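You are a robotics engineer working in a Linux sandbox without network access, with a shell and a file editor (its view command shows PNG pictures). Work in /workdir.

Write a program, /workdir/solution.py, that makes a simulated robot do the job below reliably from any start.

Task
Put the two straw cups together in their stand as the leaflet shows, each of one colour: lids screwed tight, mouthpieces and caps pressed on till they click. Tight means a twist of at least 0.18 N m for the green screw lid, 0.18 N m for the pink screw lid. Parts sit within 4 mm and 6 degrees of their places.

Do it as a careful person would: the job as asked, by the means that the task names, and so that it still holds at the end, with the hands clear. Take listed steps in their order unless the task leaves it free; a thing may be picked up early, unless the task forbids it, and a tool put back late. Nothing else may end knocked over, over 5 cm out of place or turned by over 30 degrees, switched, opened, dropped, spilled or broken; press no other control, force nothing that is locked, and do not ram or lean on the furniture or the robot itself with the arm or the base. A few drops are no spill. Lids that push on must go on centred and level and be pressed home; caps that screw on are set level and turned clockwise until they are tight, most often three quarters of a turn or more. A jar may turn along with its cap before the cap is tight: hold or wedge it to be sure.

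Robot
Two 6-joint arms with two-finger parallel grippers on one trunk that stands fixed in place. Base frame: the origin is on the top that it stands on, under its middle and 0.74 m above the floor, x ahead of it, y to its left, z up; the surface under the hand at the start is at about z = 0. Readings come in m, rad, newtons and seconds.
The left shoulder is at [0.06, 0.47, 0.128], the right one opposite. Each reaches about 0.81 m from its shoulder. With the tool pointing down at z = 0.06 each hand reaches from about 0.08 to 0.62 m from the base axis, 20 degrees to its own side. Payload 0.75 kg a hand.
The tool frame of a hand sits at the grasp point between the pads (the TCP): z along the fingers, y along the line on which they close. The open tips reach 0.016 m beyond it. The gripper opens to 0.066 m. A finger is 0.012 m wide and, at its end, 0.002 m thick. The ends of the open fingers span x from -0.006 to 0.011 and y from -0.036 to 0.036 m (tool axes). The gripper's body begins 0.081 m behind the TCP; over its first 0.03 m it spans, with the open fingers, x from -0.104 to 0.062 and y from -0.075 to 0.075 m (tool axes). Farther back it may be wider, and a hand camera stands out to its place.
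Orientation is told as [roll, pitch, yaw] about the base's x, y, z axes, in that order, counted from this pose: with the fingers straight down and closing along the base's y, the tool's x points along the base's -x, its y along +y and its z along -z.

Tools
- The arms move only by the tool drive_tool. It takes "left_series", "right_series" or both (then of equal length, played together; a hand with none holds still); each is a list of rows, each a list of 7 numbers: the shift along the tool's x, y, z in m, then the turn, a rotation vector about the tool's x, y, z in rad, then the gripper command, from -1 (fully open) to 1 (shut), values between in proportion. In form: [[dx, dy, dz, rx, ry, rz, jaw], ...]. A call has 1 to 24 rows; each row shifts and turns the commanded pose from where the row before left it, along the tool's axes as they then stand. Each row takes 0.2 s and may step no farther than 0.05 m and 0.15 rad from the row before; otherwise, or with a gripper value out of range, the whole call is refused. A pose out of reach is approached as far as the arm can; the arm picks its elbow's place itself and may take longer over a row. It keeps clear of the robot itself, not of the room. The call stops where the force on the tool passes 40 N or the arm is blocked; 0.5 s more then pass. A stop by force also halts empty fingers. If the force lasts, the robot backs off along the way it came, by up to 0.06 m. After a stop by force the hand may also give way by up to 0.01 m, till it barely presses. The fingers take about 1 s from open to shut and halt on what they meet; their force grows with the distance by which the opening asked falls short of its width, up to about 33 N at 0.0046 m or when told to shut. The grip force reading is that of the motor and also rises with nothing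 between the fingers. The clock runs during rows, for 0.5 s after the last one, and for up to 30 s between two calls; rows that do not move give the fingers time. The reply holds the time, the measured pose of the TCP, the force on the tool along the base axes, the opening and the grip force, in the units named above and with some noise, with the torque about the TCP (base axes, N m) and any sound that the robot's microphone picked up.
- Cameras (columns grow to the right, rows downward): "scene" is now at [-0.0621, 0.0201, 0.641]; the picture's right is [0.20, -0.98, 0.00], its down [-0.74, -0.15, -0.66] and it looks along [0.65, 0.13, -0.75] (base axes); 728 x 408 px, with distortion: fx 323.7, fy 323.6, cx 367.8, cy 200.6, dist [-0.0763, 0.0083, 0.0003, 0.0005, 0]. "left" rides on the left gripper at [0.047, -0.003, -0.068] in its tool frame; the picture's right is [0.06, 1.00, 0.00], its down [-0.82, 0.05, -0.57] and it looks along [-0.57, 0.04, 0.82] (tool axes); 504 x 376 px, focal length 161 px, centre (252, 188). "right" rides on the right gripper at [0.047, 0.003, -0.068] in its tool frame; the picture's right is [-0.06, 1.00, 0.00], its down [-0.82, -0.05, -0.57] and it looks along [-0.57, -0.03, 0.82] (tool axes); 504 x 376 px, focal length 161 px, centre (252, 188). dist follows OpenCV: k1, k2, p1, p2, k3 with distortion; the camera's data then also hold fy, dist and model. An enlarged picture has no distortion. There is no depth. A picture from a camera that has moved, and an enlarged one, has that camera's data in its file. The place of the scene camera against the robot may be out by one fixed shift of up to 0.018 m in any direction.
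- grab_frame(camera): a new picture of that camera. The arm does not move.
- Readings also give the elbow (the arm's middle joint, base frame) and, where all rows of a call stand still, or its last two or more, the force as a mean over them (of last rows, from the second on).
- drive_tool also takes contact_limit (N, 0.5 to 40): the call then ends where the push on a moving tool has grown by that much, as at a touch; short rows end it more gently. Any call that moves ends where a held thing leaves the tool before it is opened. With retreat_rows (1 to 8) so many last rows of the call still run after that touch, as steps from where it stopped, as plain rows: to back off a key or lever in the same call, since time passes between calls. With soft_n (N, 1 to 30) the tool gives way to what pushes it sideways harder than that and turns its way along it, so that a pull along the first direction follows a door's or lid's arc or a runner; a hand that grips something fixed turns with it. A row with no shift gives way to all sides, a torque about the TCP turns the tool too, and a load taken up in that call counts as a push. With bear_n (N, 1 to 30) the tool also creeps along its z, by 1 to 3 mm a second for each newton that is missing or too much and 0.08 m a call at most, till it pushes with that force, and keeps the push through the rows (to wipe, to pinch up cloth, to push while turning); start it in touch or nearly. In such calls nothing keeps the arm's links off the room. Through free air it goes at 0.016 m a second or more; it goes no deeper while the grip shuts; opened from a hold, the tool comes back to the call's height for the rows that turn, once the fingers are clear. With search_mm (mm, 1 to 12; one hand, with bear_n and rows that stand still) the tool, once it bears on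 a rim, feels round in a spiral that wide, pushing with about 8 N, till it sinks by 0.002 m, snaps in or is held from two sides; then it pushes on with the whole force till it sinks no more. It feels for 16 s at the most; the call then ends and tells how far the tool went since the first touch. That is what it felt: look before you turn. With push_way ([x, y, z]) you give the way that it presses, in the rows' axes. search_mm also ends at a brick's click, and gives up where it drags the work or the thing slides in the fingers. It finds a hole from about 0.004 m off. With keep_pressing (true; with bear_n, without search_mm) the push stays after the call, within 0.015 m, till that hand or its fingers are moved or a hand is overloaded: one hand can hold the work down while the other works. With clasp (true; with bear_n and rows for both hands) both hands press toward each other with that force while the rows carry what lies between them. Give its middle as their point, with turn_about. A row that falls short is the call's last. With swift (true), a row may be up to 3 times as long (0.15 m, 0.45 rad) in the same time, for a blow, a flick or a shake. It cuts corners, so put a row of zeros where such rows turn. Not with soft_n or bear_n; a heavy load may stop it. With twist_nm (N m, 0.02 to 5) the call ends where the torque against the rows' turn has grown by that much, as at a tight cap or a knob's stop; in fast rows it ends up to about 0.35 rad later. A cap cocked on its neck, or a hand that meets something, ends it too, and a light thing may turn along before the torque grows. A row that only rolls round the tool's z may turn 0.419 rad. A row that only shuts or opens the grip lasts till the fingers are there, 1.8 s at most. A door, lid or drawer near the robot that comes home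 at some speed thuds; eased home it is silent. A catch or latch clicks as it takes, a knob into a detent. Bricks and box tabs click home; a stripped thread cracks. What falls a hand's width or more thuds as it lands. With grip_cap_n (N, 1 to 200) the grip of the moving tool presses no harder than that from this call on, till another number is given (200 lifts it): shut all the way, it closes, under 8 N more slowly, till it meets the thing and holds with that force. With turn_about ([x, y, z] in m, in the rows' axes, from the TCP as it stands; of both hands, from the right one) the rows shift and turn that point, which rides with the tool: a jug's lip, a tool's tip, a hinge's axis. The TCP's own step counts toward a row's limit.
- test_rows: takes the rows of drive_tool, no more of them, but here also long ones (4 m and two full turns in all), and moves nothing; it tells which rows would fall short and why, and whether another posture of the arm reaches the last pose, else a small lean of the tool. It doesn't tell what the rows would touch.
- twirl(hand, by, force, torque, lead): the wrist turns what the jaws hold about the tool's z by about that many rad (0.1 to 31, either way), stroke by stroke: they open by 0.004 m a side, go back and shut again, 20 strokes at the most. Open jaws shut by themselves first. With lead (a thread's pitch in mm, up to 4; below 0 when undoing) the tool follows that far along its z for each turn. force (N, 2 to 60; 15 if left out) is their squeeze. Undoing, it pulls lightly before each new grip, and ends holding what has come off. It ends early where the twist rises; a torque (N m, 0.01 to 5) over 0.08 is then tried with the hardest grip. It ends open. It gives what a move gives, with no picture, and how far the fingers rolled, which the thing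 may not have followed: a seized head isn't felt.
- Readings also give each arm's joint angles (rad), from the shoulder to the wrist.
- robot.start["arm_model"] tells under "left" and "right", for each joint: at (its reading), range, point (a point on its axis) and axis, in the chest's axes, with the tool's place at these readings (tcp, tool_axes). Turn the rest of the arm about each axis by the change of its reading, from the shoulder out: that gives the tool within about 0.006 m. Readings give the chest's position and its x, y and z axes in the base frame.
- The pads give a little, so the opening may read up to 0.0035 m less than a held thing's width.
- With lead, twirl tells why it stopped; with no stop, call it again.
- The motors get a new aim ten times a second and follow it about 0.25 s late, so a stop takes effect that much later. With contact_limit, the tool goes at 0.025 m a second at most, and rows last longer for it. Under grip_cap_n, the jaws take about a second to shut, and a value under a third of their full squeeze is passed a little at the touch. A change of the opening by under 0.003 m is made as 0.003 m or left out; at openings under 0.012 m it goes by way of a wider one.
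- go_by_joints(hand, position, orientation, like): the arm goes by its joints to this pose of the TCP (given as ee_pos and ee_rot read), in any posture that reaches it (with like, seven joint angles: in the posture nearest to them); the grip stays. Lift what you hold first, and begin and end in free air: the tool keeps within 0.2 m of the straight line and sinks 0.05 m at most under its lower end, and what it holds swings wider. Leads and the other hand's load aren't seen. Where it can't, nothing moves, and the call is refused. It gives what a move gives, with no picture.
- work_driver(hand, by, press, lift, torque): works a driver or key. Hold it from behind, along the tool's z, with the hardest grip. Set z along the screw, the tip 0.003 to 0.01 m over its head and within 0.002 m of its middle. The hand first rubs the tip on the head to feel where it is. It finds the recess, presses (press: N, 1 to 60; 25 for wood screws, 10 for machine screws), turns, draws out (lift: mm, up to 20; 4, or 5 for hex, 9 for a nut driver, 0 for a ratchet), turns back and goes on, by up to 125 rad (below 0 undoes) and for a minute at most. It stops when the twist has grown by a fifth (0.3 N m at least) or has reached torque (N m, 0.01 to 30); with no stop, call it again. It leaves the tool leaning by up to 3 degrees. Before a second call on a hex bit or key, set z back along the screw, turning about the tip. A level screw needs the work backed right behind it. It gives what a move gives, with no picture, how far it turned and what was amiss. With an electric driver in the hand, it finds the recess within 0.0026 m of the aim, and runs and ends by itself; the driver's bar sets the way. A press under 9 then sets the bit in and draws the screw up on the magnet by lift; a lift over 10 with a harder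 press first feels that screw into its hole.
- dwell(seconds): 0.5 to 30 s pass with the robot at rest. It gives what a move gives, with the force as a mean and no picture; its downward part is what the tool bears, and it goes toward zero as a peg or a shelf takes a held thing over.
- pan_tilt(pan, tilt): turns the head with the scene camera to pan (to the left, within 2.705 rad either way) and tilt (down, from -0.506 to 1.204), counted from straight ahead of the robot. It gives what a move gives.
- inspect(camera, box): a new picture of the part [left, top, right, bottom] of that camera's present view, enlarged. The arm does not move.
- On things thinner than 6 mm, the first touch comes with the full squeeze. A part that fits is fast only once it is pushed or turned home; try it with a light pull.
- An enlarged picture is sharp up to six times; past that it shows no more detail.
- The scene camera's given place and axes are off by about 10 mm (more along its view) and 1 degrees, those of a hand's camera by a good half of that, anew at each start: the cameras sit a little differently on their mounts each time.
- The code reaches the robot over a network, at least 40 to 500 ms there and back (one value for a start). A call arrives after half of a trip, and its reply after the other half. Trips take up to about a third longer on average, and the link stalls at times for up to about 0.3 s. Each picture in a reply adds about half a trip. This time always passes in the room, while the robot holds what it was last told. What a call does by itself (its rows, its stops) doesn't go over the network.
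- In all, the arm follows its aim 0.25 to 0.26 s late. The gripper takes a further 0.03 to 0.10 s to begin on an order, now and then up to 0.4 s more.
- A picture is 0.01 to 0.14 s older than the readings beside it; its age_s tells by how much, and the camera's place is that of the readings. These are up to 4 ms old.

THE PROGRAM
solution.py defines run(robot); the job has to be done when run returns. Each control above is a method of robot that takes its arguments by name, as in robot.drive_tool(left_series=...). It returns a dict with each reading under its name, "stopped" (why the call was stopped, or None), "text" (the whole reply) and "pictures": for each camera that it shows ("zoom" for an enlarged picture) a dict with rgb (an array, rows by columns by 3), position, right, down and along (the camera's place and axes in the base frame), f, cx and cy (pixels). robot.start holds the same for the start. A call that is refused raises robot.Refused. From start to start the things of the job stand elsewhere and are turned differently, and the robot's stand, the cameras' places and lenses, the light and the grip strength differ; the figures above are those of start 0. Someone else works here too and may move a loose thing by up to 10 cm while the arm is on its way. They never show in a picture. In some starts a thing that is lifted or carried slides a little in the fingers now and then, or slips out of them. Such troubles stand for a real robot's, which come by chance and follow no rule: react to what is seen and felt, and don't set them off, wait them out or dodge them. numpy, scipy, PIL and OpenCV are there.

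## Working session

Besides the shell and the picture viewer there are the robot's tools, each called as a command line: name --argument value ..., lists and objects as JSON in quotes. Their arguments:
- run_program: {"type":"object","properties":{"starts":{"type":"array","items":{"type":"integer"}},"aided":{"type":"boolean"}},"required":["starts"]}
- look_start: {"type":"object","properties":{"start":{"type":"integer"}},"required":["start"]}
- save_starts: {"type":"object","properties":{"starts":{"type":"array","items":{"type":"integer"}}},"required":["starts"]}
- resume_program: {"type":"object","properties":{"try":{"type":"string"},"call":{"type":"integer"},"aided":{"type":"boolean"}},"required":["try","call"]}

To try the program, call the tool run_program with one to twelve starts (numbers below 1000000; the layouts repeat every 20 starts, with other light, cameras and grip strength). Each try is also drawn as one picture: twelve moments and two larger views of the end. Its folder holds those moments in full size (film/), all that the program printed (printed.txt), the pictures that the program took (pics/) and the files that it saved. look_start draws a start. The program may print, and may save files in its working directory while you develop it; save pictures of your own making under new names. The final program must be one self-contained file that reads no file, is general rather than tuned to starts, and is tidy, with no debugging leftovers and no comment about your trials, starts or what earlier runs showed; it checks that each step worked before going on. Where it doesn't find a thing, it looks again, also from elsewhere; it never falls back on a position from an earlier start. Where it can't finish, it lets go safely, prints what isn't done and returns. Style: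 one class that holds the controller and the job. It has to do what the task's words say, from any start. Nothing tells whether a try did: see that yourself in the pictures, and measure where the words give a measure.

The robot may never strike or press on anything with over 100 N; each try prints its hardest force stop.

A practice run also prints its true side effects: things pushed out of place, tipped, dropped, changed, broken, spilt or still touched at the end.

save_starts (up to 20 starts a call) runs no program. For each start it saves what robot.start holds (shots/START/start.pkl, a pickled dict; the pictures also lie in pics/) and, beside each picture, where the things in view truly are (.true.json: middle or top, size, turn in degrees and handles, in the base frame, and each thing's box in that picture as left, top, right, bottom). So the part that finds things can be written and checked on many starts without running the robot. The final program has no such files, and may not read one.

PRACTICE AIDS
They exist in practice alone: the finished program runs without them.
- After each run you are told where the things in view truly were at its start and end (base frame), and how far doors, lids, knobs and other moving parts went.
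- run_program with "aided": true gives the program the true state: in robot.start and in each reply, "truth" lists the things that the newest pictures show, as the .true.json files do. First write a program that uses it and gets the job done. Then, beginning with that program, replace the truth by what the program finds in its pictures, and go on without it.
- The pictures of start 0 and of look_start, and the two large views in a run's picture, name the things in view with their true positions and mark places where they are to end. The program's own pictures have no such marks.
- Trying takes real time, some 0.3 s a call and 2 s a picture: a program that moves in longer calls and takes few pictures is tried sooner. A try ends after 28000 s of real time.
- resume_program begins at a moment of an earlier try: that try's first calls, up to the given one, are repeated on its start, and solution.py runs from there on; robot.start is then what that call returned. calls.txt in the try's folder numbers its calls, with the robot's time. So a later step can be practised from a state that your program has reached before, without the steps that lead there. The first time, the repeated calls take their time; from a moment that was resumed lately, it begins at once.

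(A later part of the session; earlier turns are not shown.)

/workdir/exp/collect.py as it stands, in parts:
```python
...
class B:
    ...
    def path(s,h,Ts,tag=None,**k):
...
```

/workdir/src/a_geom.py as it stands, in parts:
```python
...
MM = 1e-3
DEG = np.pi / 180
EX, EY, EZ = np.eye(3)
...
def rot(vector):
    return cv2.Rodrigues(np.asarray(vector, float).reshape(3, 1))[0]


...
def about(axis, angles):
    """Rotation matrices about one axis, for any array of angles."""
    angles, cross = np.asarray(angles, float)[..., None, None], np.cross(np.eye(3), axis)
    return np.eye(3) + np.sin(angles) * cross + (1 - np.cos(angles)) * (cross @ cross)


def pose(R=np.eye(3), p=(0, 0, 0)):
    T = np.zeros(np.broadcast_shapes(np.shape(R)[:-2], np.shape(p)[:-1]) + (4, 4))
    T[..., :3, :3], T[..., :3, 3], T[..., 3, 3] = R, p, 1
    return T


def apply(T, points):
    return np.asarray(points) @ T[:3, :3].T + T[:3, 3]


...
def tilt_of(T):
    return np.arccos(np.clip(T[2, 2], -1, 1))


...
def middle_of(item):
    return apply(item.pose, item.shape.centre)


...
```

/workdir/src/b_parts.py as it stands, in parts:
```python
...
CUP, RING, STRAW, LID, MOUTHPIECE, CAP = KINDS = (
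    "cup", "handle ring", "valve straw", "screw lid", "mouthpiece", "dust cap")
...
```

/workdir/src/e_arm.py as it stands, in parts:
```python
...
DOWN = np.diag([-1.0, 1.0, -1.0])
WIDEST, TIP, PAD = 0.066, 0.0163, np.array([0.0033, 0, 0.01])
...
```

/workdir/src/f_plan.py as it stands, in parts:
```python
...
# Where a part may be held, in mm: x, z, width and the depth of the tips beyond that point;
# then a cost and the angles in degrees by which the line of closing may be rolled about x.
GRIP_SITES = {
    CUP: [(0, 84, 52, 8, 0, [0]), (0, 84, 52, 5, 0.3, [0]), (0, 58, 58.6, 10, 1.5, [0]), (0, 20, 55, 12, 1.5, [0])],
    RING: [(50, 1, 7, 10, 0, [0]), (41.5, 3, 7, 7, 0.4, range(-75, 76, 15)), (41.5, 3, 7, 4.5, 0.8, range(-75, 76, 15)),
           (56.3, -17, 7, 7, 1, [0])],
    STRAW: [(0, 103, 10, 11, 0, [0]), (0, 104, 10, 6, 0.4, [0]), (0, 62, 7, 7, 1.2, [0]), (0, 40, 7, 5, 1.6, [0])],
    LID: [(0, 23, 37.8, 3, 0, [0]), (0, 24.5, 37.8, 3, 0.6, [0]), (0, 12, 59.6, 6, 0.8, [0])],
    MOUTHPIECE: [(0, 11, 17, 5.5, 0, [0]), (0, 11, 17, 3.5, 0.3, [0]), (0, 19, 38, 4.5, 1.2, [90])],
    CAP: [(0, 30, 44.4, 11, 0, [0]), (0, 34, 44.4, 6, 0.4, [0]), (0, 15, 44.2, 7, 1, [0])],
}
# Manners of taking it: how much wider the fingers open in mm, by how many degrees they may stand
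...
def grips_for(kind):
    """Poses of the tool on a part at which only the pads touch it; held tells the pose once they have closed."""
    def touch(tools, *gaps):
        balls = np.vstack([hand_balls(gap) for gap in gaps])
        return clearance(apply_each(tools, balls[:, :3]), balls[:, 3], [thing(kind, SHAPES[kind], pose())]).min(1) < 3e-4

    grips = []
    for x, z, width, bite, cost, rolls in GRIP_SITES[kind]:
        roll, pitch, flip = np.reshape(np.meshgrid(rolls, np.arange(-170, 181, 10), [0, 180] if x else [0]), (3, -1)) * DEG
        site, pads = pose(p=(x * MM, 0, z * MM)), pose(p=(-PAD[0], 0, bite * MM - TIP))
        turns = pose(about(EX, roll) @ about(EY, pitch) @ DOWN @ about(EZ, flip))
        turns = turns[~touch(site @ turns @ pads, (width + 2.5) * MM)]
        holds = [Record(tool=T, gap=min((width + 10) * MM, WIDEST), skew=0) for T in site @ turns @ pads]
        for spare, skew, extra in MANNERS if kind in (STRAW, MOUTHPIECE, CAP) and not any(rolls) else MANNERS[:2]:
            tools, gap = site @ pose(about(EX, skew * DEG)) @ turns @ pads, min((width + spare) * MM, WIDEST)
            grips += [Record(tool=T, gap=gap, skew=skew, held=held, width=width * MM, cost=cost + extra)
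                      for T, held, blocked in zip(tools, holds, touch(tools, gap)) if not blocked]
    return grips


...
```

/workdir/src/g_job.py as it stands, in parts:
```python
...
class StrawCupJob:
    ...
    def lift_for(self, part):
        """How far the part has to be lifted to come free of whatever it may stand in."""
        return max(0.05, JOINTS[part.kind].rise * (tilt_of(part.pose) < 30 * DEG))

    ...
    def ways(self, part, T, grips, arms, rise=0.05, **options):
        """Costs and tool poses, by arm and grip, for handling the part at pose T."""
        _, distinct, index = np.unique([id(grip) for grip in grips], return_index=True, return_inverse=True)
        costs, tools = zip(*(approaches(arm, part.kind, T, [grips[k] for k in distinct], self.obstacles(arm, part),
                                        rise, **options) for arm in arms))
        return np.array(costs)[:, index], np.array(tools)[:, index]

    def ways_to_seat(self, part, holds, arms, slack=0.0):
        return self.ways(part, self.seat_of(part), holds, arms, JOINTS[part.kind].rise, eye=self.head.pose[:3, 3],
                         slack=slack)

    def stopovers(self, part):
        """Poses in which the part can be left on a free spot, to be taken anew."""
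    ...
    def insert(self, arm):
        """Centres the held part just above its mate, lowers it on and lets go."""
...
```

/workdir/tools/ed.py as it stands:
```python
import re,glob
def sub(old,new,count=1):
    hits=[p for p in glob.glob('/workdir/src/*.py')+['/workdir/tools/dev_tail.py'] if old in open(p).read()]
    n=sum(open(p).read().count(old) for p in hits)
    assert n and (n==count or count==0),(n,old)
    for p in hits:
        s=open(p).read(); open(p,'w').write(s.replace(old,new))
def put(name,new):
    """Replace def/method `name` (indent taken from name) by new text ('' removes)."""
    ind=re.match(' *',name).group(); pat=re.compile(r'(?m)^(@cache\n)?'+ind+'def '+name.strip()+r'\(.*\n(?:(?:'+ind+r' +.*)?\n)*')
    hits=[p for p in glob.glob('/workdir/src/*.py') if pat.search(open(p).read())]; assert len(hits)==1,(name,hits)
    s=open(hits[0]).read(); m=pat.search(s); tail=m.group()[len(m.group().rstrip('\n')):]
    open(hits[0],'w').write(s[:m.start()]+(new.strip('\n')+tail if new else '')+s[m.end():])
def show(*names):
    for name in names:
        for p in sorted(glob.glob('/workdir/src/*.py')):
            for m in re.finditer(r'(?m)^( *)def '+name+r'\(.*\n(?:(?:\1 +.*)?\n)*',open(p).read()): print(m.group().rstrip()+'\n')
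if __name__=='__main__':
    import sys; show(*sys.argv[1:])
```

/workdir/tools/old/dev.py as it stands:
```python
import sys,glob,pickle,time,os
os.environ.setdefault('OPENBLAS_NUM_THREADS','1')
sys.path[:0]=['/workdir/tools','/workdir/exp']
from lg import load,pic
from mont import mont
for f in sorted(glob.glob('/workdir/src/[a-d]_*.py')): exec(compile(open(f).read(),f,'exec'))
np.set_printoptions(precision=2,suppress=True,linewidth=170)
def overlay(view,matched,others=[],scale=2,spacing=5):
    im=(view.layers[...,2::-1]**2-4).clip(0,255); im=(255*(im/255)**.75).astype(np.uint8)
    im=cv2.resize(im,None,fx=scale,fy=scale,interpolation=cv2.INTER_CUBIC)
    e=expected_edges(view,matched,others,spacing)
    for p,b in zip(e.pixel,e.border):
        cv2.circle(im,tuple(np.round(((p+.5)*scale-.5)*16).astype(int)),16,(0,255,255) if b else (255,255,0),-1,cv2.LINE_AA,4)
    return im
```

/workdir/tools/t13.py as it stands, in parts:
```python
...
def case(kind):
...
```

```bash
cd /workdir && cat src/d_find.py; cat tools/dev_tail.py; cat tools/t13.py; cat tools/end.py
```

```text
# ---------------------------------------------------------------------------- finding things

def mosaic(pictures, f=780.0):
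    """Joins enlarged pictures from one camera pose to one large picture."""
    centres = [np.array([p["cx"], p["cy"]]) for p in pictures]
    low = np.min([-c / p["f"] for c, p in zip(centres, pictures)], 0)
    high = np.max([(p["rgb"].shape[1::-1] - c) / p["f"] for c, p in zip(centres, pictures)], 0)
    size, centre = tuple(((high - low) * f / 2).astype(int) * 2), -low * f
    total = np.zeros(size[::-1] + (4,), np.float32)
    for own_centre, picture in zip(centres, pictures):
        scale = f / picture["f"]
        ramps = [np.minimum(np.arange(n), np.arange(n)[::-1]).clip(0, 20) for n in picture["rgb"].shape[:2]]
        weight = np.outer(*ramps).astype(np.float32)[..., None]
        total += cv2.warpAffine(np.dstack([picture["rgb"] * weight, weight]),
                                np.c_[np.eye(2) * scale, centre - 0.5 - scale * (own_centre - 0.5)], size)
    return dict(pictures[0], rgb=total[..., :3] / (total[..., 3:] + 1e-6), f=f, cx=centre[0], cy=centre[1])


def find_stand(view):
    """The rough pose of the board under the stand, and the colours of the left and right socket."""
    cell = 3 * MM
    xs, ys = np.arange(0.1, 0.6, cell), np.arange(-0.45, 0.45, cell)
    spots = np.stack(np.broadcast_arrays(xs[:, None], ys, 0.03), -1)
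    above = sample(view.layers, project(view, spots)[0])
    tint, light = above[..., 3:].max(-1), np.log(above[..., :3].min(-1))
    grid = np.stack(np.mgrid[-25:26, -48:49, 0:1], -1)[:, :, 0] * cell
    options = []
    for yaw in np.arange(-20, 21, 4) * DEG:
        x, y, _ = np.moveaxis(np.abs(grid @ about(EZ, yaw)), -1, 0) / MM
        radius = np.hypot(x, y - 68)
        socket = np.abs(radius - 31) < 4
        plate, around = (x < 36) & (y < 110) & (np.abs(radius - 31) > 12), (x > 58) | (y > 122)
        score = sum(cv2.filter2D(layer, -1, np.float32(plus / plus.sum() - minus / minus.sum()))
                    for layer, plus, minus in ((tint, socket, plate), (light, plate, around)))
        i, j = np.unravel_index(score.argmax(), score.shape)
        options.append((score[i, j], yaw, i, j))
    score, yaw, i, j = max(options)
    if score < 0.4:
        return None, None
    green = above[max(i - 14, 0):i + 15, :, 3] - above[max(i - 14, 0):i + 15, :, 4]
    green_left = green[:, j:j + 36].sum() > green[:, max(j - 36, 0):j].sum()
    return pose(about(EZ, yaw), (xs[i], ys[j], 0)), COLOURS[::1 if green_left else -1]


def find_leaflet(view, board):
    """The pose of the bright sheet that leans back behind the board."""
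    border = np.array([(0, y, 0, 0, 0, 1) for y in np.linspace(-0.2, 0.2, 30)]
                      + [(0, 0.21 * side, z, 0, -side, 0) for side in (1, -1) for z in np.linspace(0, 0.15, 20)])
    x, y, yaw = np.mgrid[0.12:0.26:0.003, -0.09:0.09:0.003, -0.1:0.11:0.025].reshape(3, -1)
    poses = board.pose @ pose(about(EZ, yaw) @ about(EY, 28 * DEG), np.c_[x, y, 0 * x])
    light = np.log(view.layers[..., :3].sum(-1))
    inside, outside = (sample(light, project(view, apply_each(poses, border[:, :3] + border[:, 3:] * step))[0])
                       for step in (3 * MM, -3 * MM))
    return poses[np.clip(inside - outside, -0.1, 0.1).sum(1).argmax()]


def silhouette(view, form, T, margin=0):
    """The pixels that a shape covers at half the picture's size: a mask and its top left corner."""
    pixels, depth = project(view, apply(T, form.points))
    pixels = np.clip((pixels - 0.5) / 2, -300, view.size / 2 + 300)
    corner = np.floor(pixels.min(0)).astype(int) - margin - 1
    size = np.ceil(pixels.max(0)).astype(int) + margin + 2 - corner
    mask = np.zeros(size[::-1] * 2, np.uint8)
    if depth.max() > 0.02:
        for piece in np.split(np.int32(((pixels - corner) * 2 + 0.5) * 16), form.splits):
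            cv2.fillConvexPoly(mask, cv2.convexHull(piece), 255, shift=4)
    return cv2.resize(mask, tuple(size), interpolation=cv2.INTER_AREA) / np.float32(255), corner


def window(image, corner, size):
    """A part of an image, with zeros where it lies outside."""
    return cv2.warpAffine(image, np.c_[np.eye(2), -np.asarray(corner)], tuple(map(int, size)),
                          flags=cv2.INTER_NEAREST)


def covered(view, things):
    size = view.size // 2
    total = np.zeros(size[::-1], np.float32)
    for item in things:
        mask, corner = silhouette(view, item.shape, item.pose)
        total = np.maximum(total, window(mask, -corner, size))
    return total


def evidence(view, colour, known):
    """For each pixel: 1 if it has the colour, -1 if not, 0 where a thing could be hidden."""
    tints = cv2.resize(view.layers[..., 3:], tuple(view.size // 2), interpolation=cv2.INTER_AREA)
    own, other = tints[..., COLOURS.index(colour)], tints[..., 1 - COLOURS.index(colour)]
    grow = np.ones((3, 3), np.uint8)
    alike = cv2.dilate(covered(view, [item for item in known if item.colour == colour]), grow)
    screens = covered(view, [item for item in known if item.colour is None or "post" in item.name])
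    return (own - (1 - own) * (1 - cv2.dilate(np.maximum(other, screens), grow))) * (1 - alike)


def resting_poses(kind, tilts):
    """The ways in which a part can lie on a level top, with its middle over the origin."""
    form, poses = SHAPES[kind], []
    for tilt in tilts:
        count = (36 if kind == STRAW else 24) if tilt % 180 else 12 if kind == RING else 1
        for yaw in np.arange(count) * (10 if kind == STRAW else 15) * DEG:
            R = about(EZ, yaw) @ about(EX, tilt * DEG)
            poses.append(pose(R, np.r_[-(R @ form.centre)[:2], -(form.points @ R[2]).min()]))
    return poses


def alike_poses(a, b, shift=0.015, turn=35 * DEG):
    crossed = a.kind == RING and abs(a.pose[:3, 0] @ b.pose[:3, 0]) < np.cos(turn)
    return (norm(middle_of(a) - middle_of(b)) < shift and a.pose[:3, 2] @ b.pose[:3, 2] > np.cos(turn)
            and not crossed)


def placed(part, T):
    return Record(**{**vars(part), "pose": T, "carrier": None, "squash": 0})


def set_down(view, item, supports):
    """Slides a thing along the line of sight till it rests on the supports; False if it can't."""
    slides = np.arange(-64, 50)[:, None] * 0.7 * MM * unit(middle_of(item) - eye_of(view)[:3, 3])
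    skin = middle_of(item) + (apply(item.pose, item.shape.skin) - middle_of(item)) * (0.96, 0.96, 1)
    gaps = clearance(skin + slides[:, None], 0, supports).min(1)
    best = np.argmin(np.abs(gaps) + 0.15 * norm(slides))
    item.pose = nudged(item.pose, slides[best])
    return abs(gaps[best]) < 5 * MM


def guesses(view, parts, weights, ignored):
    """Poses at which the parts' silhouettes cover the patches of their colour."""
    seen = np.uint8(weights > 0.3)
    count, labels, boxes, _ = cv2.connectedComponentsWithStats(cv2.dilate(seen & ~ignored, np.ones((5, 5))))
    areas, tint = np.bincount(labels[seen > 0], minlength=count), np.maximum(weights, 0)
    found = []
    for part in parts:
        form, options, attitudes = part.shape, [], resting_poses(part.kind, RESTING_TILTS[part.kind])
        for area, (left, top, width, height, _) in zip(areas[1:], boxes[1:]):
            spot, local = np.array([2 * left + width, 2 * top + height]), []
            for T in attitudes if area > 25 else []:
                level = apply(T, form.centre)[2] + 5 * MM
                middle = on_level(view, spot, level)
                scale = view.f / project(view, middle)[1] / 2
                if norm(middle[:2]) > 0.95 or area < 0.05 * (form.radius * scale) ** 2:
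                    break
                mask, corner = silhouette(view, form, nudged(T, middle - apply(T, form.centre)), 3)
                size = np.array(mask.shape[::-1])
                start = np.array([left, top]) - size * 3 // 4
                span = np.array([width, height]) + size * 3 // 2
                band = cv2.dilate(mask, np.ones((7, 7))) - mask
                score = (cv2.matchTemplate(window(weights, start, span), mask, cv2.TM_CCORR)
                         - cv2.matchTemplate(window(tint, start, span), band, cv2.TM_CCORR))
                _, best, _, at = cv2.minMaxLoc(score)
                middle = on_level(view, spot + 2 * (start + at - corner), level)
                local.append((best, best / mask.sum(), placed(part, nudged(T, middle - apply(T, form.centre)))))
            kept = []
            for _, quality, guess in sorted(local, key=lambda option: -option[0]):
                if quality > 0.15 and len(kept) < 5 and not any(alike_poses(guess, other) for other in kept):
                    kept.append(guess)
                    options.append((quality - 0.04 * len(kept), guess))
        found += [guess for _, guess in sorted(options, key=lambda option: -option[0])[:12]]
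    return found


def near_in(view, item, things):
    """The things that may touch or cover the item in the picture."""
    eye = eye_of(view)[:3, 3]
    sight = np.array([middle_of(t) for t in [item] + things]) - eye
    spread_of = np.arcsin(np.minimum([t.shape.radius for t in [item] + things] / norm(sight), 1))
    apart = np.arccos(np.clip(unit(sight) @ unit(sight[0]), -1, 1))
    return [t for t, close in zip(things, (apart < spread_of + spread_of[0] + 0.03)[1:]) if close]


def judge(view, item, weights):
    """Notes how well the picture bears out a fitted thing."""
    item.mask, item.corner = silhouette(view, item.shape, item.pose)
    votes, match = window(weights, item.corner, item.mask.shape[::-1]) * item.mask, item.match
    item.area = max(item.mask.sum(), 1)
    item.seen, item.missed = votes.clip(0).sum() / item.area, -votes.clip(None, 0).sum() / item.area
    item.claim = votes.clip(0)
    item.worth = ((item.seen - 1.5 * item.missed) * item.area
                  + 8 * (match.outline - 0.5) * match.outer + 8 * (match.detail - 0.4) * match.inner)
    item.sure = (item.seen > 0.55 and item.missed < 0.1 and match.outline > 0.78 and match.count > 15
                 and (match.detail - 0.5) * match.inner > -3)


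def locate(view, parts, known, supports, leaflet):
    """Placed copies of parts of one colour that together explain the picture best."""
    weights = evidence(view, parts[0].colour, known)
    printed = covered(view, [thing("print", PRINT, leaflet.pose)]) > 0
    options = {part.name: [] for part in parts}
    before = [placed(part, part.pose) for part in parts if part.pose is not None]
    for guess in before + guesses(view, parts, weights, printed):
        sight = (view, [guess], near_in(view, guess, known))
        fit([sight], [(guess, stiffness(6, (5, 5, 12)))], (9, 6, 4), 5)
        if set_down(view, guess, supports) and not behind(leaflet, guess):
            fit([sight], [(guess, lying(guess, 1))], (4, 3), 5)
            judge(view, guess, weights)
            if guess.seen > 0.2 and guess.missed < 0.3 and guess.worth > 0.15 * guess.area:
                options[guess.name].append(guess)
    options = [[None] + sorted(found, key=lambda g: -g.worth / g.area)[:8] for found in options.values()]
    total = np.zeros([len(found) for found in options], np.float32)
    for i, first in enumerate(options):
        np.moveaxis(total, i, -1)[...] += [0 if a is None else a.worth - 0.1 * a.area for a in first]
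        for j, second in enumerate(options[:i]):
            np.moveaxis(total, (i, j), (-2, -1))[...] -= [[conflict(a, b) for b in second] for a in first]
    return [found[k] for found, k in zip(options, np.unravel_index(total.argmax(), total.shape)) if k]


def behind(leaflet, item):
    x, y, _ = apply(inverse(leaflet.pose), middle_of(item))
    return x > 0 and abs(y) < 0.21


def conflict(a, b):
    """What two guesses lose by claiming the same pixels or the same space."""
    if a is None or b is None or norm(middle_of(a) - middle_of(b)) > 0.25:
        return 0
    shared = np.minimum(a.claim, window(b.claim, a.corner - b.corner, a.claim.shape[::-1])).sum()
    depth = -min(clearance(apply(p.pose, p.shape.skin), 0, [q]).min() for p, q in ((a, b), (b, a))) if shared else 0
    return shared + min(a.area, b.area) * np.clip(depth / (6 * MM) - 0.7, 0, 2)




# ============================================================================ development wrapper
import os as _os, pickle as _pickle, time as _time, traceback as _traceback
np.set_printoptions(precision=2, suppress=True, linewidth=200)
cv2.setNumThreads(1)
_D = Record(log=None, text=None, calls=0, shots=0, time=0, job=None)


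def _fmt(a):
    if isinstance(a, (float, np.floating)): return f"{a:.2f}"
    if isinstance(a, (list, tuple)): return "(" + " ".join(map(_fmt, a)) + ")"
    return str(a)


def overlay(view, matched, others=[], scale=2, spacing=6):
    im = (view.layers[..., 2::-1] ** 2 - 4).clip(0, 255); im = (255 * (im / 255) ** .75).astype(np.uint8)
    im = cv2.resize(im, None, fx=scale, fy=scale, interpolation=cv2.INTER_CUBIC)
    e = expected_edges(view, matched, others, spacing)
    for p, b in zip(e.pixel, e.border):
        cv2.circle(im, tuple(np.round(((p + .5) * scale - .5) * 16).astype(int)), 14, (0, 255, 255) if b else (255, 255, 0), -1, cv2.LINE_AA, 4)
    return im


def note(tag, *args):
    if args and hasattr(args[0], "layers"):
        _D.shots += 1
        if _D.text: cv2.imwrite(f"o{_D.shots:03d}_{tag}.jpg", overlay(*args, scale=1 if args[0].size[0] > 600 else 1.5), [1, 85])
        args = (f"o{_D.shots:03d}",)
        return
    print(f"[{_D.calls} o{_D.shots}]", tag, *map(_fmt, args), file=_D.text, flush=True)


def checkpoint(job):
    if _D.text:
        _pickle.dump({k: v for k, v in vars(job).items() if k != "robot"}, open(f"state{_D.calls}.pkl", "wb"))
    note("checkpoint", _D.time)


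def _forms():
    return {**{k: v for k, v in globals().items() if isinstance(v, Record) and hasattr(v, "cones")}, **SHAPES}


class _Pack(_pickle.Pickler):
    def persistent_id(self, x):
        return self.names.get(id(x))


def _dump_measure(job, arm, views, *rest):
    pack = _Pack(_D.measures)
    pack.names = {id(v): k for k, v in _forms().items()}
    pack.names.update({id(v.layers): k - len(views) + 1 for k, v in enumerate(views)})
    _pickle.dump((_D.calls, rest[0].name), _D.measures)
    pack.dump(({k: v for k, v in vars(job).items() if k not in ("robot", "reply")}, arm, views, *rest))
    _D.measures.flush()
    return _measure(job, arm, views, *rest)


_measure = StrawCupJob.measure


def _refresh(job):
    fresh = StrawCupJob(job.robot)
    for part, new in zip(job.parts + job.arms, fresh.parts + fresh.arms):
        for k, v in vars(new).items(): vars(part).setdefault(k, v)
    for part in job.parts: part.shape = SHAPES[part.kind]
    for k, v in vars(fresh).items(): vars(job).setdefault(k, v)


class _Logged:
    def __init__(self, robot, start):
        self._robot, self.start, self.Refused = robot, start, robot.Refused
        self._keep("start", {}, start)

    def _keep(self, name, args, reply):
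        r = dict(reply)
        r["pictures"] = {c: {**p, "rgb": cv2.imencode(".png", p["rgb"])[1]} for c, p in reply["pictures"].items()}
        _pickle.dump((name, args, r), _D.log); _D.log.flush()

    def __getattr__(self, name):
        def call(**args):
            reply = getattr(self._robot, name)(**args)
            _D.calls += 1; _D.time = reply.get("time", _D.time)
            self._keep(name, args, reply)
            if reply.get("heard"): note("HEARD", reply["heard"])
            return reply
        return call


def run(robot):
    _D.log, _D.text = open("log.pkl", "wb"), open("notes.txt", "w")
    _D.measures, StrawCupJob.measure = open("measures.pkl", "wb"), _dump_measure
    try:
        if robot.start["time"] > 1 and _RESUME:
            start = _pickle.load(open(_os.path.dirname(_RESUME) + "/log.pkl", "rb"))[2]
            for p in start["pictures"].values(): p["rgb"] = cv2.imdecode(p["rgb"], 1)
            job = StrawCupJob(_Logged(robot, start))
            vars(job).update(_pickle.load(open(_RESUME, "rb")))
            _D.calls = int(_os.path.basename(_RESUME)[5:-4])
            _refresh(job)
            StrawCupJob.prepare = lambda self: None
        else:
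            job = StrawCupJob(_Logged(robot, robot.start))
        (_experiment if "_experiment" in globals() else StrawCupJob.run)(job)
    except Exception:
        note("CRASH", _traceback.format_exc()); print(_traceback.format_exc()[-100:])
    note("cpu", _time.process_time(), "sim", _D.time)
from dev import *
import dev; N=[]; dev.note=lambda *a:N.append(a)
"""t13.py seed count [kinds]: plan after a random drop"""
rng=np.random.default_rng(int(sys.argv[1])); states={}
for f in sorted(glob.glob('/workdir/runs/027_start1[016]/state*.pkl')):
    j=StrawCupJob.__new__(StrawCupJob); vars(j).update(pickle.load(open(f,'rb'))); p=j.next_part()
    if p.tries==0: states.setdefault(p.kind,[]).append(f)
def case(kind):
    j=StrawCupJob.__new__(StrawCupJob); vars(j).update(pickle.load(open(rng.choice(states[kind]),'rb'))); p=j.next_part()
    for q in j.parts: q.shape=SHAPES[q.kind]; q.misses=[]; q.seated=q.done
    j.room[1]=thing('walls',WALLS,j.board.pose)
    for a in j.arms: a.q=joints_for(pose(DOWN,(.22,0,.16))); a.base=a.stand; a.pose=a.base@links(a.q)[2]
    obs=without(j.room+j.frame+j.fixtures+j.located(),p); tilt=rng.choice(RESTING_TILTS[kind])
    def put(xy,R):
        T=pose(R,np.r_[xy-(R@p.shape.centre)[:2],-(p.shape.points@R[2]).min()+1e-4])
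        if np.all(np.abs(apply(inverse(j.board.pose),np.r_[xy,0])[:2])<(.135,.36)): T[2,3]+=.009
        return T if clearance(apply(T,p.shape.skin),0,obs).min()>0 and -.03<xy[0]<j.leaflet.pose[0,3]-.01 and abs(xy[1])<.55 else None
    while True:
        xy=rng.uniform((0,-.5),(.55,.5)); R=about(EZ,rng.uniform(0,7))@about(EX,tilt*DEG)
        if put(xy,R) is not None: break
    if 80<tilt<95 and rng.random()<.5:
        for _ in range(250):
            if put(xy+R[:2,0]*MM,R) is None: break
            xy=xy+R[:2,0]*MM
    p.pose=put(xy,R); near=min(obs,key=lambda o:clearance(apply(p.pose,p.shape.skin)+EZ*.002,0,[o],.2).min()+(o.name=='board' and apply(p.pose,p.shape.skin)[:,2].min()>.005))
    return j,p,tilt,near.name+' %d'%(clearance(apply(p.pose,p.shape.skin),0,[near],.2).min()/MM)
if __name__=='__main__':
  for kind in [KINDS[int(k)] for k in (sys.argv[3] if len(sys.argv)>3 else '012345')]:
    res={}
    for _ in range(int(sys.argv[2])):
        j,p,tilt,near=case(kind); t=time.time(); chain_=''; at=(middle_of(p)[:2]*100).round().astype(int); p.tries=1
        for hop in range(4):
            e=j.plan(p)
            if e is None: chain_+=f'X{at}{near}'; break
            if e.stopover is None: chain_+='.'; break
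            p.pose=e.stopover; chain_+='s'
        res.setdefault(int(tilt),[]).append(chain_)
    print(kind,{k:' '.join(v) for k,v in sorted(res.items())},flush=True)
from dev import *
"""end.py RUNGLOB: verdict from the logged truth (aided) and the troubles noted"""
Z={CUP:65,RING:74,STRAW:88,LID:111,MOUTHPIECE:146,CAP:145}
import re
for d in sorted(glob.glob('/workdir/runs/'+sys.argv[1]),key=lambda s:int(s.split('start')[1])):
    run=os.path.basename(d); last={}; t=0
    f=open(d+'/log.pkl','rb')
    while True:
        try: n,k,r=pickle.load(f)
        except Exception: break
        t=r.get('time',t)
        for x in r.get('truth',[]): last[x['name']]=x
    bad=[]
    if last:
        s=last['white cup stand']; a=(s['yaw']+90)*DEG; ys=[]
        for c,sg in zip(COLOURS,(1,-1)):
            p=np.array(s['centre'][:2])/MM+68*sg*np.array([-np.sin(a),np.cos(a)])*np.sign(np.cos(a))
            for kd in KINDS:
                x=last[f'{c} {kd}']; e=np.array(x['centre'])/MM-np.r_[p,Z[kd]]
                if norm(e[:2])>3 or abs(e[2])>1.01 or x['tilt']>3: bad.append(f"{c[0]}.{kd.split()[-1][:5]}{e.round().astype(int)}t{x['tilt']}")
            ys.append((last[f'{c} {RING}']['yaw']-s['yaw']+90)%180-90)
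        print(run,'t',t,'yaw',ys,'OK' if not bad else 'BAD '+' '.join(bad))
    else: print(run,'t',t)
    for l in open(d+'/notes.txt'):
        if re.search('TROUBLE|CRASH|thud|crack|STOPOVER|put down',l): print('    ',re.sub(' +',' ',l.strip())[:110])
```

```bash
cd /workdir/tools && cat > t14.py <<'EOF'
import sys
sys.argv=['x',sys.argv[1],'1']
from t13 import *
n=0
while n<6:
    j,p,tilt,near=case(RING)
    if tilt!=180: continue
    n+=1; p.tries=1
    grips=grips_for(RING); holds=[g.held for g in grips]
    taking,tools=j.ways(p,p.pose,grips,j.arms,j.lift_for(p))
    ok=np.isfinite(taking)
    print((middle_of(p)*100).round(),near,'grips',len(grips),'taking',ok.sum(1))
    if n==1:
        for g,o in zip(grips,ok.any(0)):
            if o: print('  ',g.cost,(apply(g.tool,PAD)/MM).round(),'z',g.tool[:3,2].round(2),'y',g.tool[:3,1].round(2))
    seating,_=j.ways_to_seat(p,holds,j.arms,.1)
    for T in list(j.stopovers(p))[:12]:
        there,_=j.ways(p,T,holds,j.arms)
        print('    ',T[:3,3].round(2),round(tilt_of(T)/DEG),np.isfinite(there).sum(1),np.isfinite(there+taking).sum(1),np.isfinite(there+seating).sum(1))
EOF
python3 t14.py 1 2>&1 | head -150 | cut -c1-120
```

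```text
[ 30. -17.   3.] ring post 27 grips 694 taking [20 44]
   1 [ 56.   0. -16.] z [0.17 0.   0.98] y [0. 1. 0.]
   1 [ 56.   0. -16.] z [0.17 0.   0.98] y [-0. -1.  0.]
   1 [ 57.   0. -16.] z [0.34 0.   0.94] y [0. 1. 0.]
   1 [ 57.   0. -16.] z [0.34 0.   0.94] y [-0. -1.  0.]
   1 [ 57.   0. -16.] z [0.5  0.   0.87] y [0. 1. 0.]
   1 [ 57.   0. -16.] z [0.5  0.   0.87] y [-0. -1.  0.]
   1 [ 57.   0. -16.] z [0.64 0.   0.77] y [0. 1. 0.]
   1 [ 57.   0. -16.] z [0.64 0.   0.77] y [-0. -1.  0.]
   1 [ 57.   0. -17.] z [0.77 0.   0.64] y [0. 1. 0.]
   1 [ 56.   0. -17.] z [-0.87  0.    0.5 ] y [0. 1. 0.]
   1 [ 56.   0. -17.] z [-0.77  0.    0.64] y [0. 1. 0.]
   1 [ 56.   0. -17.] z [-0.77  0.    0.64] y [-0. -1. -0.]
   1 [ 56.   0. -16.] z [-0.64  0.    0.77] y [0. 1. 0.]
   1 [ 56.   0. -16.] z [-0.64  0.    0.77] y [-0. -1. -0.]
   1 [ 56.   0. -16.] z [-0.5   0.    0.87] y [0. 1. 0.]
   1 [ 56.   0. -16.] z [-0.5   0.    0.87] y [-0. -1. -0.]
   1 [ 56.   0. -16.] z [-0.34  0.    0.94] y [0. 1. 0.]
   1 [ 56.   0. -16.] z [-0.34  0.    0.94] y [-0. -1. -0.]
   1 [ 56.   0. -16.] z [-0.17  0.    0.98] y [0. 1. 0.]
   1 [ 56.   0. -16.] z [-0.17  0.    0.98] y [-0. -1. -0.]
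   1 [ 56.   0. -16.] z [-0.  0.  1.] y [0. 1. 0.]
   1 [ 56.   0. -16.] z [-0.  0.  1.] y [-0. -1. -0.]
   2.2 [ 56.   0. -16.] z [0.17 0.   0.98] y [0. 1. 0.]
   2.2 [ 56.   0. -16.] z [0.17 0.   0.98] y [-0. -1.  0.]
   2.2 [ 57.   0. -16.] z [0.34 0.   0.94] y [0. 1. 0.]
   2.2 [ 57.   0. -16.] z [0.34 0.   0.94] y [-0. -1.  0.]
   2.2 [ 57.   0. -16.] z [0.5  0.   0.87] y [0. 1. 0.]
   2.2 [ 57.   0. -16.] z [0.5  0.   0.87] y [-0. -1.  0.]
   2.2 [ 57.   0. -16.] z [0.64 0.   0.77] y [0. 1. 0.]
   2.2 [ 57.   0. -16.] z [0.64 0.   0.77] y [-0. -1.  0.]
   2.2 [ 57.   0. -17.] z [0.77 0.   0.64] y [0. 1. 0.]
   2.2 [ 56.   0. -17.] z [-0.87  0.    0.5 ] y [0. 1. 0.]
   2.2 [ 56.   0. -17.] z [-0.77  0.    0.64] y [0. 1. 0.]
   2.2 [ 56.   0. -17.] z [-0.77  0.    0.64] y [-0. -1. -0.]
   2.2 [ 56.   0. -16.] z [-0.64  0.    0.77] y [0. 1. 0.]
   2.2 [ 56.   0. -16.] z [-0.64  0.    0.77] y [-0. -1. -0.]
   2.2 [ 56.   0. -16.] z [-0.5   0.    0.87] y [0. 1. 0.]
   2.2 [ 56.   0. -16.] z [-0.5   0.    0.87] y [-0. -1. -0.]
   2.2 [ 56.   0. -16.] z [-0.34  0.    0.94] y [0. 1. 0.]
   2.2 [ 56.   0. -16.] z [-0.34  0.    0.94] y [-0. -1. -0.]
   2.2 [ 56.   0. -16.] z [-0.17  0.    0.98] y [0. 1. 0.]
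   2.2 [ 56.   0. -16.] z [-0.17  0.    0.98] y [-0. -1. -0.]
   2.2 [ 56.   0. -16.] z [-0.  0.  1.] y [0. 1. 0.]
   2.2 [ 56.   0. -16.] z [-0.  0.  1.] y [-0. -1. -0.]
     [ 0.13 -0.09  0.03] 53 [ 50 258] [0 0] [ 18 148]
     [ 0.14 -0.09  0.03] 53 [ 88 164] [0 0] [ 32 106]
     [ 0.14 -0.07  0.03] 53 [ 86 198] [0 0] [ 54 100]
     [ 0.13 -0.07  0.03] 53 [ 60 108] [0 0] [38 56]
     [ 0.12 -0.07  0.03] 53 [100 194] [0 0] [ 54 114]
     [ 0.12 -0.09  0.03] 53 [ 52 200] [0 0] [ 20 124]
     [ 0.13 -0.1   0.03] 90 [ 12 106] [0 0] [ 0 46]
     [ 0.14 -0.09  0.03] 90 [31 86] [0 0] [ 4 38]
     [ 0.14 -0.07  0.03] 90 [32 94] [0 0] [14 40]
     [ 0.13 -0.06  0.03] 90 [32 41] [0 0] [14 16]
     [ 0.12 -0.07  0.03] 90 [42 81] [0 0] [ 8 24]
     [ 0.12 -0.09  0.03] 90 [13 72] [0 0] [ 0 26]
[ 30. -22.   3.] plate 14 grips 694 taking [ 0 32]
     [ 0.16 -0.05  0.03] 53 [ 68 144] [0 0] [26 64]
     [ 0.17 -0.05  0.03] 53 [122 108] [0 0] [52 36]
     [ 0.17 -0.03  0.03] 53 [140 100] [0 0] [110  28]
     [ 0.16 -0.03  0.03] 53 [120 100] [0 0] [88 34]
     [ 0.15 -0.03  0.03] 53 [122 152] [0 0] [50 38]
     [ 0.15 -0.05  0.03] 53 [ 80 146] [0 0] [22 72]
     [ 0.16 -0.06  0.03] 90 [13 63] [0 0] [ 0 16]
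     [ 0.17 -0.05  0.03] 90 [49 34] [0 0] [24  4]
     [ 0.17 -0.03  0.03] 90 [65 49] [0 0] [28 16]
     [ 0.16 -0.02  0.03] 90 [68 45] [0 0] [26  8]
     [ 0.15 -0.03  0.03] 90 [49 53] [0 0] [12  6]
     [ 0.15 -0.05  0.03] 90 [21 74] [0 0] [ 0 10]
[ 3. 14.  2.] green screw lid 6 grips 694 taking [40  2]
     [ 0.16 -0.05  0.03] 53 [ 66 142] [0 0] [ 4 70]
     [ 0.17 -0.05  0.03] 53 [122 108] [0 0] [38 64]
     [ 0.17 -0.03  0.03] 53 [140 100] [0 0] [42 62]
     [ 0.16 -0.03  0.03] 53 [116 100] [0 0] [28 40]
     [ 0.15 -0.03  0.03] 53 [122 152] [0 0] [ 8 92]
     [ 0.15 -0.05  0.03] 53 [ 80 146] [0 0] [ 0 82]
     [ 0.16 -0.06  0.03] 90 [13 63] [0 0] [ 0 12]
     [ 0.17 -0.05  0.03] 90 [49 34] [0 0] [12 16]
     [ 0.17 -0.03  0.03] 90 [65 49] [0 0] [16  8]
     [ 0.16 -0.02  0.03] 90 [68 45] [0 0] [8 0]
     [ 0.15 -0.03  0.03] 90 [49 53] [0 0] [ 0 12]
     [ 0.15 -0.05  0.03] 90 [21 74] [0 0] [ 0 28]
[47. 38.  2.] board 25 grips 694 taking [42  0]
     [ 0.16 -0.05  0.03] 53 [ 66 142] [0 0] [ 4 70]
     [ 0.17 -0.05  0.03] 53 [122 108] [0 0] [38 64]
     [ 0.17 -0.03  0.03] 53 [140 100] [0 0] [42 62]
     [ 0.16 -0.03  0.03] 53 [116 100] [0 0] [28 40]
     [ 0.15 -0.03  0.03] 53 [122 152] [0 0] [ 8 92]
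     [ 0.15 -0.05  0.03] 53 [ 80 146] [0 0] [ 0 82]
     [ 0.16 -0.06  0.03] 90 [13 63] [0 0] [ 0 12]
     [ 0.17 -0.05  0.03] 90 [49 34] [0 0] [12 16]
     [ 0.17 -0.03  0.03] 90 [65 49] [0 0] [16  8]
     [ 0.16 -0.02  0.03] 90 [68 45] [0 0] [8 0]
     [ 0.15 -0.03  0.03] 90 [49 53] [0 0] [ 0 12]
     [ 0.15 -0.05  0.03] 90 [21 74] [0 0] [ 0 28]
[44. 46.  2.] board 67 grips 694 taking [42  0]
     [ 0.13 -0.11  0.03] 53 [ 26 210] [0 0] [ 4 56]
     [ 0.14 -0.11  0.03] 53 [ 38 164] [0 0] [14 48]
     [ 0.14 -0.09  0.03] 53 [ 34 152] [0 0] [22 24]
     [ 0.13 -0.09  0.03] 53 [ 26 102] [0 0] [14  0]
     [ 0.12 -0.09  0.03] 53 [ 38 182] [0 0] [22 32]
     [ 0.12 -0.11  0.03] 53 [ 34 168] [0 0] [ 4 22]
     [ 0.13 -0.12  0.03] 90 [ 12 100] [0 0] [0 6]
     [ 0.14 -0.11  0.03] 90 [15 78] [0 0] [ 6 10]
     [ 0.14 -0.09  0.03] 90 [ 8 54] [0 0] [0 2]
     [ 0.13 -0.08  0.03] 90 [10 24] [0 0] [4 0]
     [ 0.12 -0.09  0.03] 90 [34 91] [0 0] [4 0]
     [ 0.12 -0.11  0.03] 90 [11 79] [0 0] [0 6]
[ 40. -31.   3.] ring post 10 grips 694 taking [ 0 98]
     [ 0.13 -0.09  0.03] 53 [ 50 258] [0 0] [ 18 148]
     [ 0.14 -0.09  0.03] 53 [ 88 164] [0 0] [ 32 106]
     [ 0.14 -0.07  0.03] 53 [ 86 198] [0 0] [ 54 100]
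     [ 0.13 -0.07  0.03] 53 [ 60 108] [0 0] [38 56]
     [ 0.12 -0.07  0.03] 53 [100 194] [0 0] [ 54 114]
     [ 0.12 -0.09  0.03] 53 [ 52 200] [0 0] [ 20 124]
     [ 0.13 -0.1   0.03] 90 [ 12 106] [0 0] [ 0 46]
     [ 0.14 -0.09  0.03] 90 [31 86] [0 0] [ 4 38]
     [ 0.14 -0.07  0.03] 90 [32 94] [0 0] [14 40]
     [ 0.13 -0.06  0.03] 90 [32 41] [0 0] [14 16]
     [ 0.12 -0.07  0.03] 90 [42 81] [0 0] [ 8 24]
     [ 0.12 -0.09  0.03] 90 [13 72] [0 0] [ 0 26]
```

```bash
cd /workdir && cat > /tmp/e.py <<'EOF'
import sys; sys.path.insert(0,'tools')
from ed import *
sub('''# then a cost and the angles in degrees by which the line of closing may be rolled about x.
GRIP_SITES = {
    CUP: [(0, 84, 52, 8, 0, [0]), (0, 84, 52, 5, 0.3, [0]), (0, 58, 58.6, 10, 1.5, [0]), (0, 20, 55, 12, 1.5, [0])],
    RING: [(50, 1, 7, 10, 0, [0]), (41.5, 3, 7, 7, 0.4, range(-75, 76, 15)), (41.5, 3, 7, 4.5, 0.8, range(-75, 76, 15)),
           (56.3, -17, 7, 7, 1, [0])],
    STRAW: [(0, 103, 10, 11, 0, [0]), (0, 104, 10, 6, 0.4, [0]), (0, 62, 7, 7, 1.2, [0]), (0, 40, 7, 5, 1.6, [0])],
    LID: [(0, 23, 37.8, 3, 0, [0]), (0, 24.5, 37.8, 3, 0.6, [0]), (0, 12, 59.6, 6, 0.8, [0])],
    MOUTHPIECE: [(0, 11, 17, 5.5, 0, [0]), (0, 11, 17, 3.5, 0.3, [0]), (0, 19, 38, 4.5, 1.2, [90])],
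    CAP: [(0, 30, 44.4, 11, 0, [0]), (0, 34, 44.4, 6, 0.4, [0]), (0, 15, 44.2, 7, 1, [0])],
}''','''# then a cost and the angles in degrees by which the line of closing is turned from y, about x and about z.
GRIP_SITES = {
    CUP: [(0, 84, 52, 8, 0, 0, 0), (0, 84, 52, 5, 0.3, 0, 0), (0, 58, 58.6, 10, 1.5, 0, 0), (0, 20, 55, 12, 1.5, 0, 0)],
    RING: [(50, 1, 7, 10, 0, 0, 0), (56.3, -17, 7, 7, 1, 0, 0), (56.3, -19, 7, 7, 2, 0, 90),
           *((41.5, 3, 7, bite, cost, roll, 0) for bite, cost in ((7, 0.4), (4.5, 0.8)) for roll in range(-75, 76, 15))],
    STRAW: [(0, 103, 10, 11, 0, 0, 0), (0, 104, 10, 6, 0.4, 0, 0), (0, 62, 7, 7, 1.2, 0, 0), (0, 40, 7, 5, 1.6, 0, 0)],
    LID: [(0, 23, 37.8, 3, 0, 0, 0), (0, 24.5, 37.8, 3, 0.6, 0, 0), (0, 12, 59.6, 6, 0.8, 0, 0)],
    MOUTHPIECE: [(0, 11, 17, 5.5, 0, 0, 0), (0, 11, 17, 3.5, 0.3, 0, 0), (0, 19, 38, 4.5, 1.2, 90, 0)],
    CAP: [(0, 30, 44.4, 11, 0, 0, 0), (0, 34, 44.4, 6, 0.4, 0, 0), (0, 15, 44.2, 7, 1, 0, 0)],
}''')
sub('''    grips = []
    for x, z, width, bite, cost, rolls in GRIP_SITES[kind]:
        roll, pitch, flip = np.reshape(np.meshgrid(rolls, np.arange(-170, 181, 10), [0, 180] if x else [0]), (3, -1)) * DEG
''','''    grips = []
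    for x, z, width, bite, cost, roll, yaw in GRIP_SITES[kind]:
        pitch, flip = np.reshape(np.meshgrid(np.arange(-170, 181, 10), [0, 180] if x else [0]), (2, -1)) * DEG
''')
sub('''pose(about(EX, roll) @ about(EY, pitch) @ DOWN @ about(EZ, flip))''','''pose(rot(np.array([roll, 0, yaw]) * DEG) @ about(EY, pitch) @ DOWN @ about(EZ, flip))''')
sub('and not any(rolls) else','and not roll else')
EOF
python3 /tmp/e.py && cd tools && python3 t13.py 1 30 1 && python3 t13.py 2 20 02345
```

```text
handle ring {0: '. . . . . . . . . . . .', 53: '. . . . . . . . .', 180: 'X[ 30 -17]ring post 27 X[ 30 -22]plate 14 X[ 3 14]green screw lid 6 X[47 38]board 25 X[44 46]board 67 X[ 40 -31]ring post 10 X[16 25]board 0 X[ 52 -48]board 78 X[  9 -11]board 33'}
cup {0: '. . . . . . .', 87: '. . . . . .', 180: 's. s. s. s. s. s. s.'}
valve straw {0: '. . . . . . . . . .', 75: '. . . .', 123: '. s. s. . s. .'}
screw lid {0: '. . . . . . .', 90: '. . . . . . . . . .', 180: 's. s. s.'}
mouthpiece {0: '. . . . . .', 90: '. . . . . X[ 50 -32]pink dust cap 0 . . X[42  4]plate 14 . s. . . .'}
dust cap {0: '. . . . .', 90: '. . . . . .', 180: 's. s. s. s. s. s. s. s. s.'}
```

```bash
cd /workdir/tools && cat > t14.py <<'EOF'
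import sys
sys.argv=['x',sys.argv[1],'1']
from t13 import *
n=0
grips=[g for g in grips_for(RING) if abs(g.tool[0,1])>.9]
print(len(grips)); print([ (g.cost,g.tool[1:3,2].round(2).tolist()) for g in grips if g.tool[0,1]>0])
while n<3:
    j,p,tilt,near=case(RING)
    if tilt!=180: continue
    n+=1; p.tries=1
    holds=[g.held for g in grips]
    taking,tools=j.ways(p,p.pose,grips,j.arms,j.lift_for(p))
    ok=np.isfinite(taking)
    ang=np.array([round(np.arctan2(g.tool[1,2],g.tool[2,2])/DEG) for g in grips])
    print((middle_of(p)*100).round(),near,'taking',sorted(set(ang[ok.any(0)])))
    for T in list(j.stopovers(p))[:12]:
        there,_=j.ways(p,T,holds,j.arms)
        print('    ',T[:3,3].round(2),round(tilt_of(T)/DEG),sorted(set(ang[np.isfinite(there).any(0)].tolist())))
EOF
python3 t14.py 1 2>&1 | head -150 | cut -c1-400
```

```text
36
[(2, [1.0, -0.0]), (2, [0.98, -0.17]), (2, [0.94, -0.34]), (2, [0.87, -0.5]), (2, [-0.87, -0.5]), (2, [-0.94, -0.34]), (2, [-0.98, -0.17]), (2, [-1.0, -0.0]), (2, [-0.98, 0.17]), (3.2, [1.0, -0.0]), (3.2, [0.98, -0.17]), (3.2, [0.94, -0.34]), (3.2, [0.87, -0.5]), (3.2, [-0.87, -0.5]), (3.2, [-0.94, -0.34]), (3.2, [-0.98, -0.17]), (3.2, [-1.0, -0.0]), (3.2, [-0.98, 0.17])]
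[ 30. -17.   3.] ring post 27 taking []
     [ 0.13 -0.09  0.03] 53 [110, 120]
     [ 0.14 -0.09  0.03] 53 [-120, -110, -100, -90, 100, 110, 120]
     [ 0.14 -0.07  0.03] 53 [-120, -110, 80, 90, 100, 110, 120]
     [ 0.13 -0.07  0.03] 53 [-120, -110]
     [ 0.12 -0.07  0.03] 53 [-120, -110, -100, -90, -80, 90, 100, 110, 120]
     [ 0.12 -0.09  0.03] 53 [-120, -110, -100, -90, -80, 80, 90, 100, 110, 120]
     [ 0.13 -0.1   0.03] 90 [-120, -110, -100, -90, -80, 80, 90, 100, 110]
     [ 0.14 -0.09  0.03] 90 [-120, -110, -100, -90, -80, 80, 90, 100, 110, 120]
     [ 0.14 -0.07  0.03] 90 [-120, -110, -100, -90, -80, 80, 90, 100, 110, 120]
     [ 0.13 -0.06  0.03] 90 [-110, -100, -90, -80, 80, 90, 100, 110, 120]
     [ 0.12 -0.07  0.03] 90 [-120, -110, -100, -90, -80, 80, 90, 100, 110, 120]
     [ 0.12 -0.09  0.03] 90 [-120, -110, -100, -90, -80, 80, 90, 100, 110]
[ 30. -22.   3.] plate 14 taking []
     [ 0.16 -0.05  0.03] 53 [-120, -110, -100, -90, 100, 110, 120]
     [ 0.17 -0.05  0.03] 53 [-120, -110, -100, -90, -80, 100, 110, 120]
     [ 0.17 -0.03  0.03] 53 [-120, -110, -100, 80, 90]
     [ 0.16 -0.03  0.03] 53 [-120, -110, -100]
     [ 0.15 -0.03  0.03] 53 [90, 100, 110, 120]
     [ 0.15 -0.05  0.03] 53 [-80, 80, 90, 100, 110, 120]
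     [ 0.16 -0.06  0.03] 90 [-100, -90, -80, 80, 90, 100, 110, 120]
     [ 0.17 -0.05  0.03] 90 [-120, -110, -100, -90, -80, 80, 90, 100]
     [ 0.17 -0.03  0.03] 90 [-120, -110, -100, -90, -80]
     [ 0.16 -0.02  0.03] 90 [-120, -110, -100, -90, -80, 80, 90, 100, 110, 120]
     [ 0.15 -0.03  0.03] 90 [-120, -110, -100, -90, -80, 80, 90, 100, 110, 120]
     [ 0.15 -0.05  0.03] 90 [80, 90, 100, 110, 120]
[ 3. 14.  2.] green screw lid 6 taking []
     [ 0.16 -0.05  0.03] 53 [-120, -110, -100, -90, 100, 110, 120]
     [ 0.17 -0.05  0.03] 53 [-120, -110, -100, -90, -80, 100, 110, 120]
     [ 0.17 -0.03  0.03] 53 [-120, -110, -100, 80, 90]
     [ 0.16 -0.03  0.03] 53 [-120, -110, -100]
     [ 0.15 -0.03  0.03] 53 [90, 100, 110, 120]
     [ 0.15 -0.05  0.03] 53 [-80, 80, 90, 100, 110, 120]
     [ 0.16 -0.06  0.03] 90 [-100, -90, -80, 80, 90, 100, 110, 120]
     [ 0.17 -0.05  0.03] 90 [-120, -110, -100, -90, -80, 80, 90, 100]
     [ 0.17 -0.03  0.03] 90 [-120, -110, -100, -90, -80]
     [ 0.16 -0.02  0.03] 90 [-120, -110, -100, -90, -80, 80, 90, 100, 110, 120]
     [ 0.15 -0.03  0.03] 90 [-120, -110, -100, -90, -80, 80, 90, 100, 110, 120]
     [ 0.15 -0.05  0.03] 90 [80, 90, 100, 110, 120]
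```

```bash
cd /workdir/tools && cat > t14.py <<'EOF'
import sys
sys.argv=['x',sys.argv[1],'1']
from t13 import *
cases=[]
while len(cases)<6:
    c=case(RING)
    if c[2]==180: cases.append(c)
for x,z in ((56,-11),(56.2,-14),(56.3,-17)):
  for yaw in (45,65,90):
    for bite in (4.5,):
        GRIP_SITES[RING]=[(x,z,7,bite,2,0,yaw)]; grips_for.cache_clear(); grips=grips_for(RING); holds=[g.held for g in grips]; out=[]
        for j,p,_,_ in cases:
            if not grips: break
            taking,tools=j.ways(p,p.pose,grips,j.arms,j.lift_for(p)); best={53:np.inf,90:np.inf}
            for T in list(j.stopovers(p))[:24]:
                there,_=j.ways(p,T,holds,j.arms); k=round(tilt_of(T)/DEG); best[k]=min(best[k],(there+taking).min())
            out.append('%.1f/%.1f/%.1f'%(taking.min(),best[53],best[90]))
        print(z,yaw,bite,len(grips),out,flush=True)
EOF
python3 t14.py 1 2>&1 | head -150 | cut -c1-400
```

```text
-11 45 4.5 38 ['inf/inf/inf', '0.6/inf/1.5', '0.2/inf/1.8', '1.0/inf/3.1', '0.4/inf/1.3', '0.1/inf/0.8']
-11 65 4.5 32 ['0.6/inf/0.9', '0.3/inf/0.7', '0.9/inf/1.4', '0.2/inf/0.7', 'inf/inf/inf', '0.2/inf/0.7']
-11 90 4.5 12 ['inf/inf/inf', 'inf/inf/inf', 'inf/inf/inf', 'inf/inf/inf', 'inf/inf/inf', 'inf/inf/inf']
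-14 45 4.5 40 ['inf/inf/inf', '0.8/inf/1.5', '0.3/inf/1.9', '1.0/inf/3.2', '0.7/inf/1.3', '0.2/inf/0.8']
-14 65 4.5 42 ['0.4/inf/0.8', '0.5/inf/0.8', '0.9/inf/1.4', '0.5/inf/0.8', 'inf/inf/inf', '0.3/inf/0.7']
-14 90 4.5 56 ['1.7/inf/1.9', '0.3/inf/0.6', 'inf/inf/inf', '0.6/inf/0.7', '0.7/inf/0.8', '0.4/inf/0.6']
-17 45 4.5 40 ['inf/inf/inf', '1.7/inf/2.2', '1.0/inf/inf', '1.0/inf/inf', '0.7/inf/1.3', '0.3/inf/0.8']
-17 65 4.5 40 ['1.0/inf/1.3', '1.1/inf/1.3', 'inf/inf/inf', '0.9/inf/1.3', 'inf/inf/inf', '0.6/inf/0.9']
-17 90 4.5 52 ['inf/inf/inf', '2.1/inf/2.2', 'inf/inf/inf', 'inf/inf/inf', 'inf/inf/inf', '1.4/inf/1.4']
```

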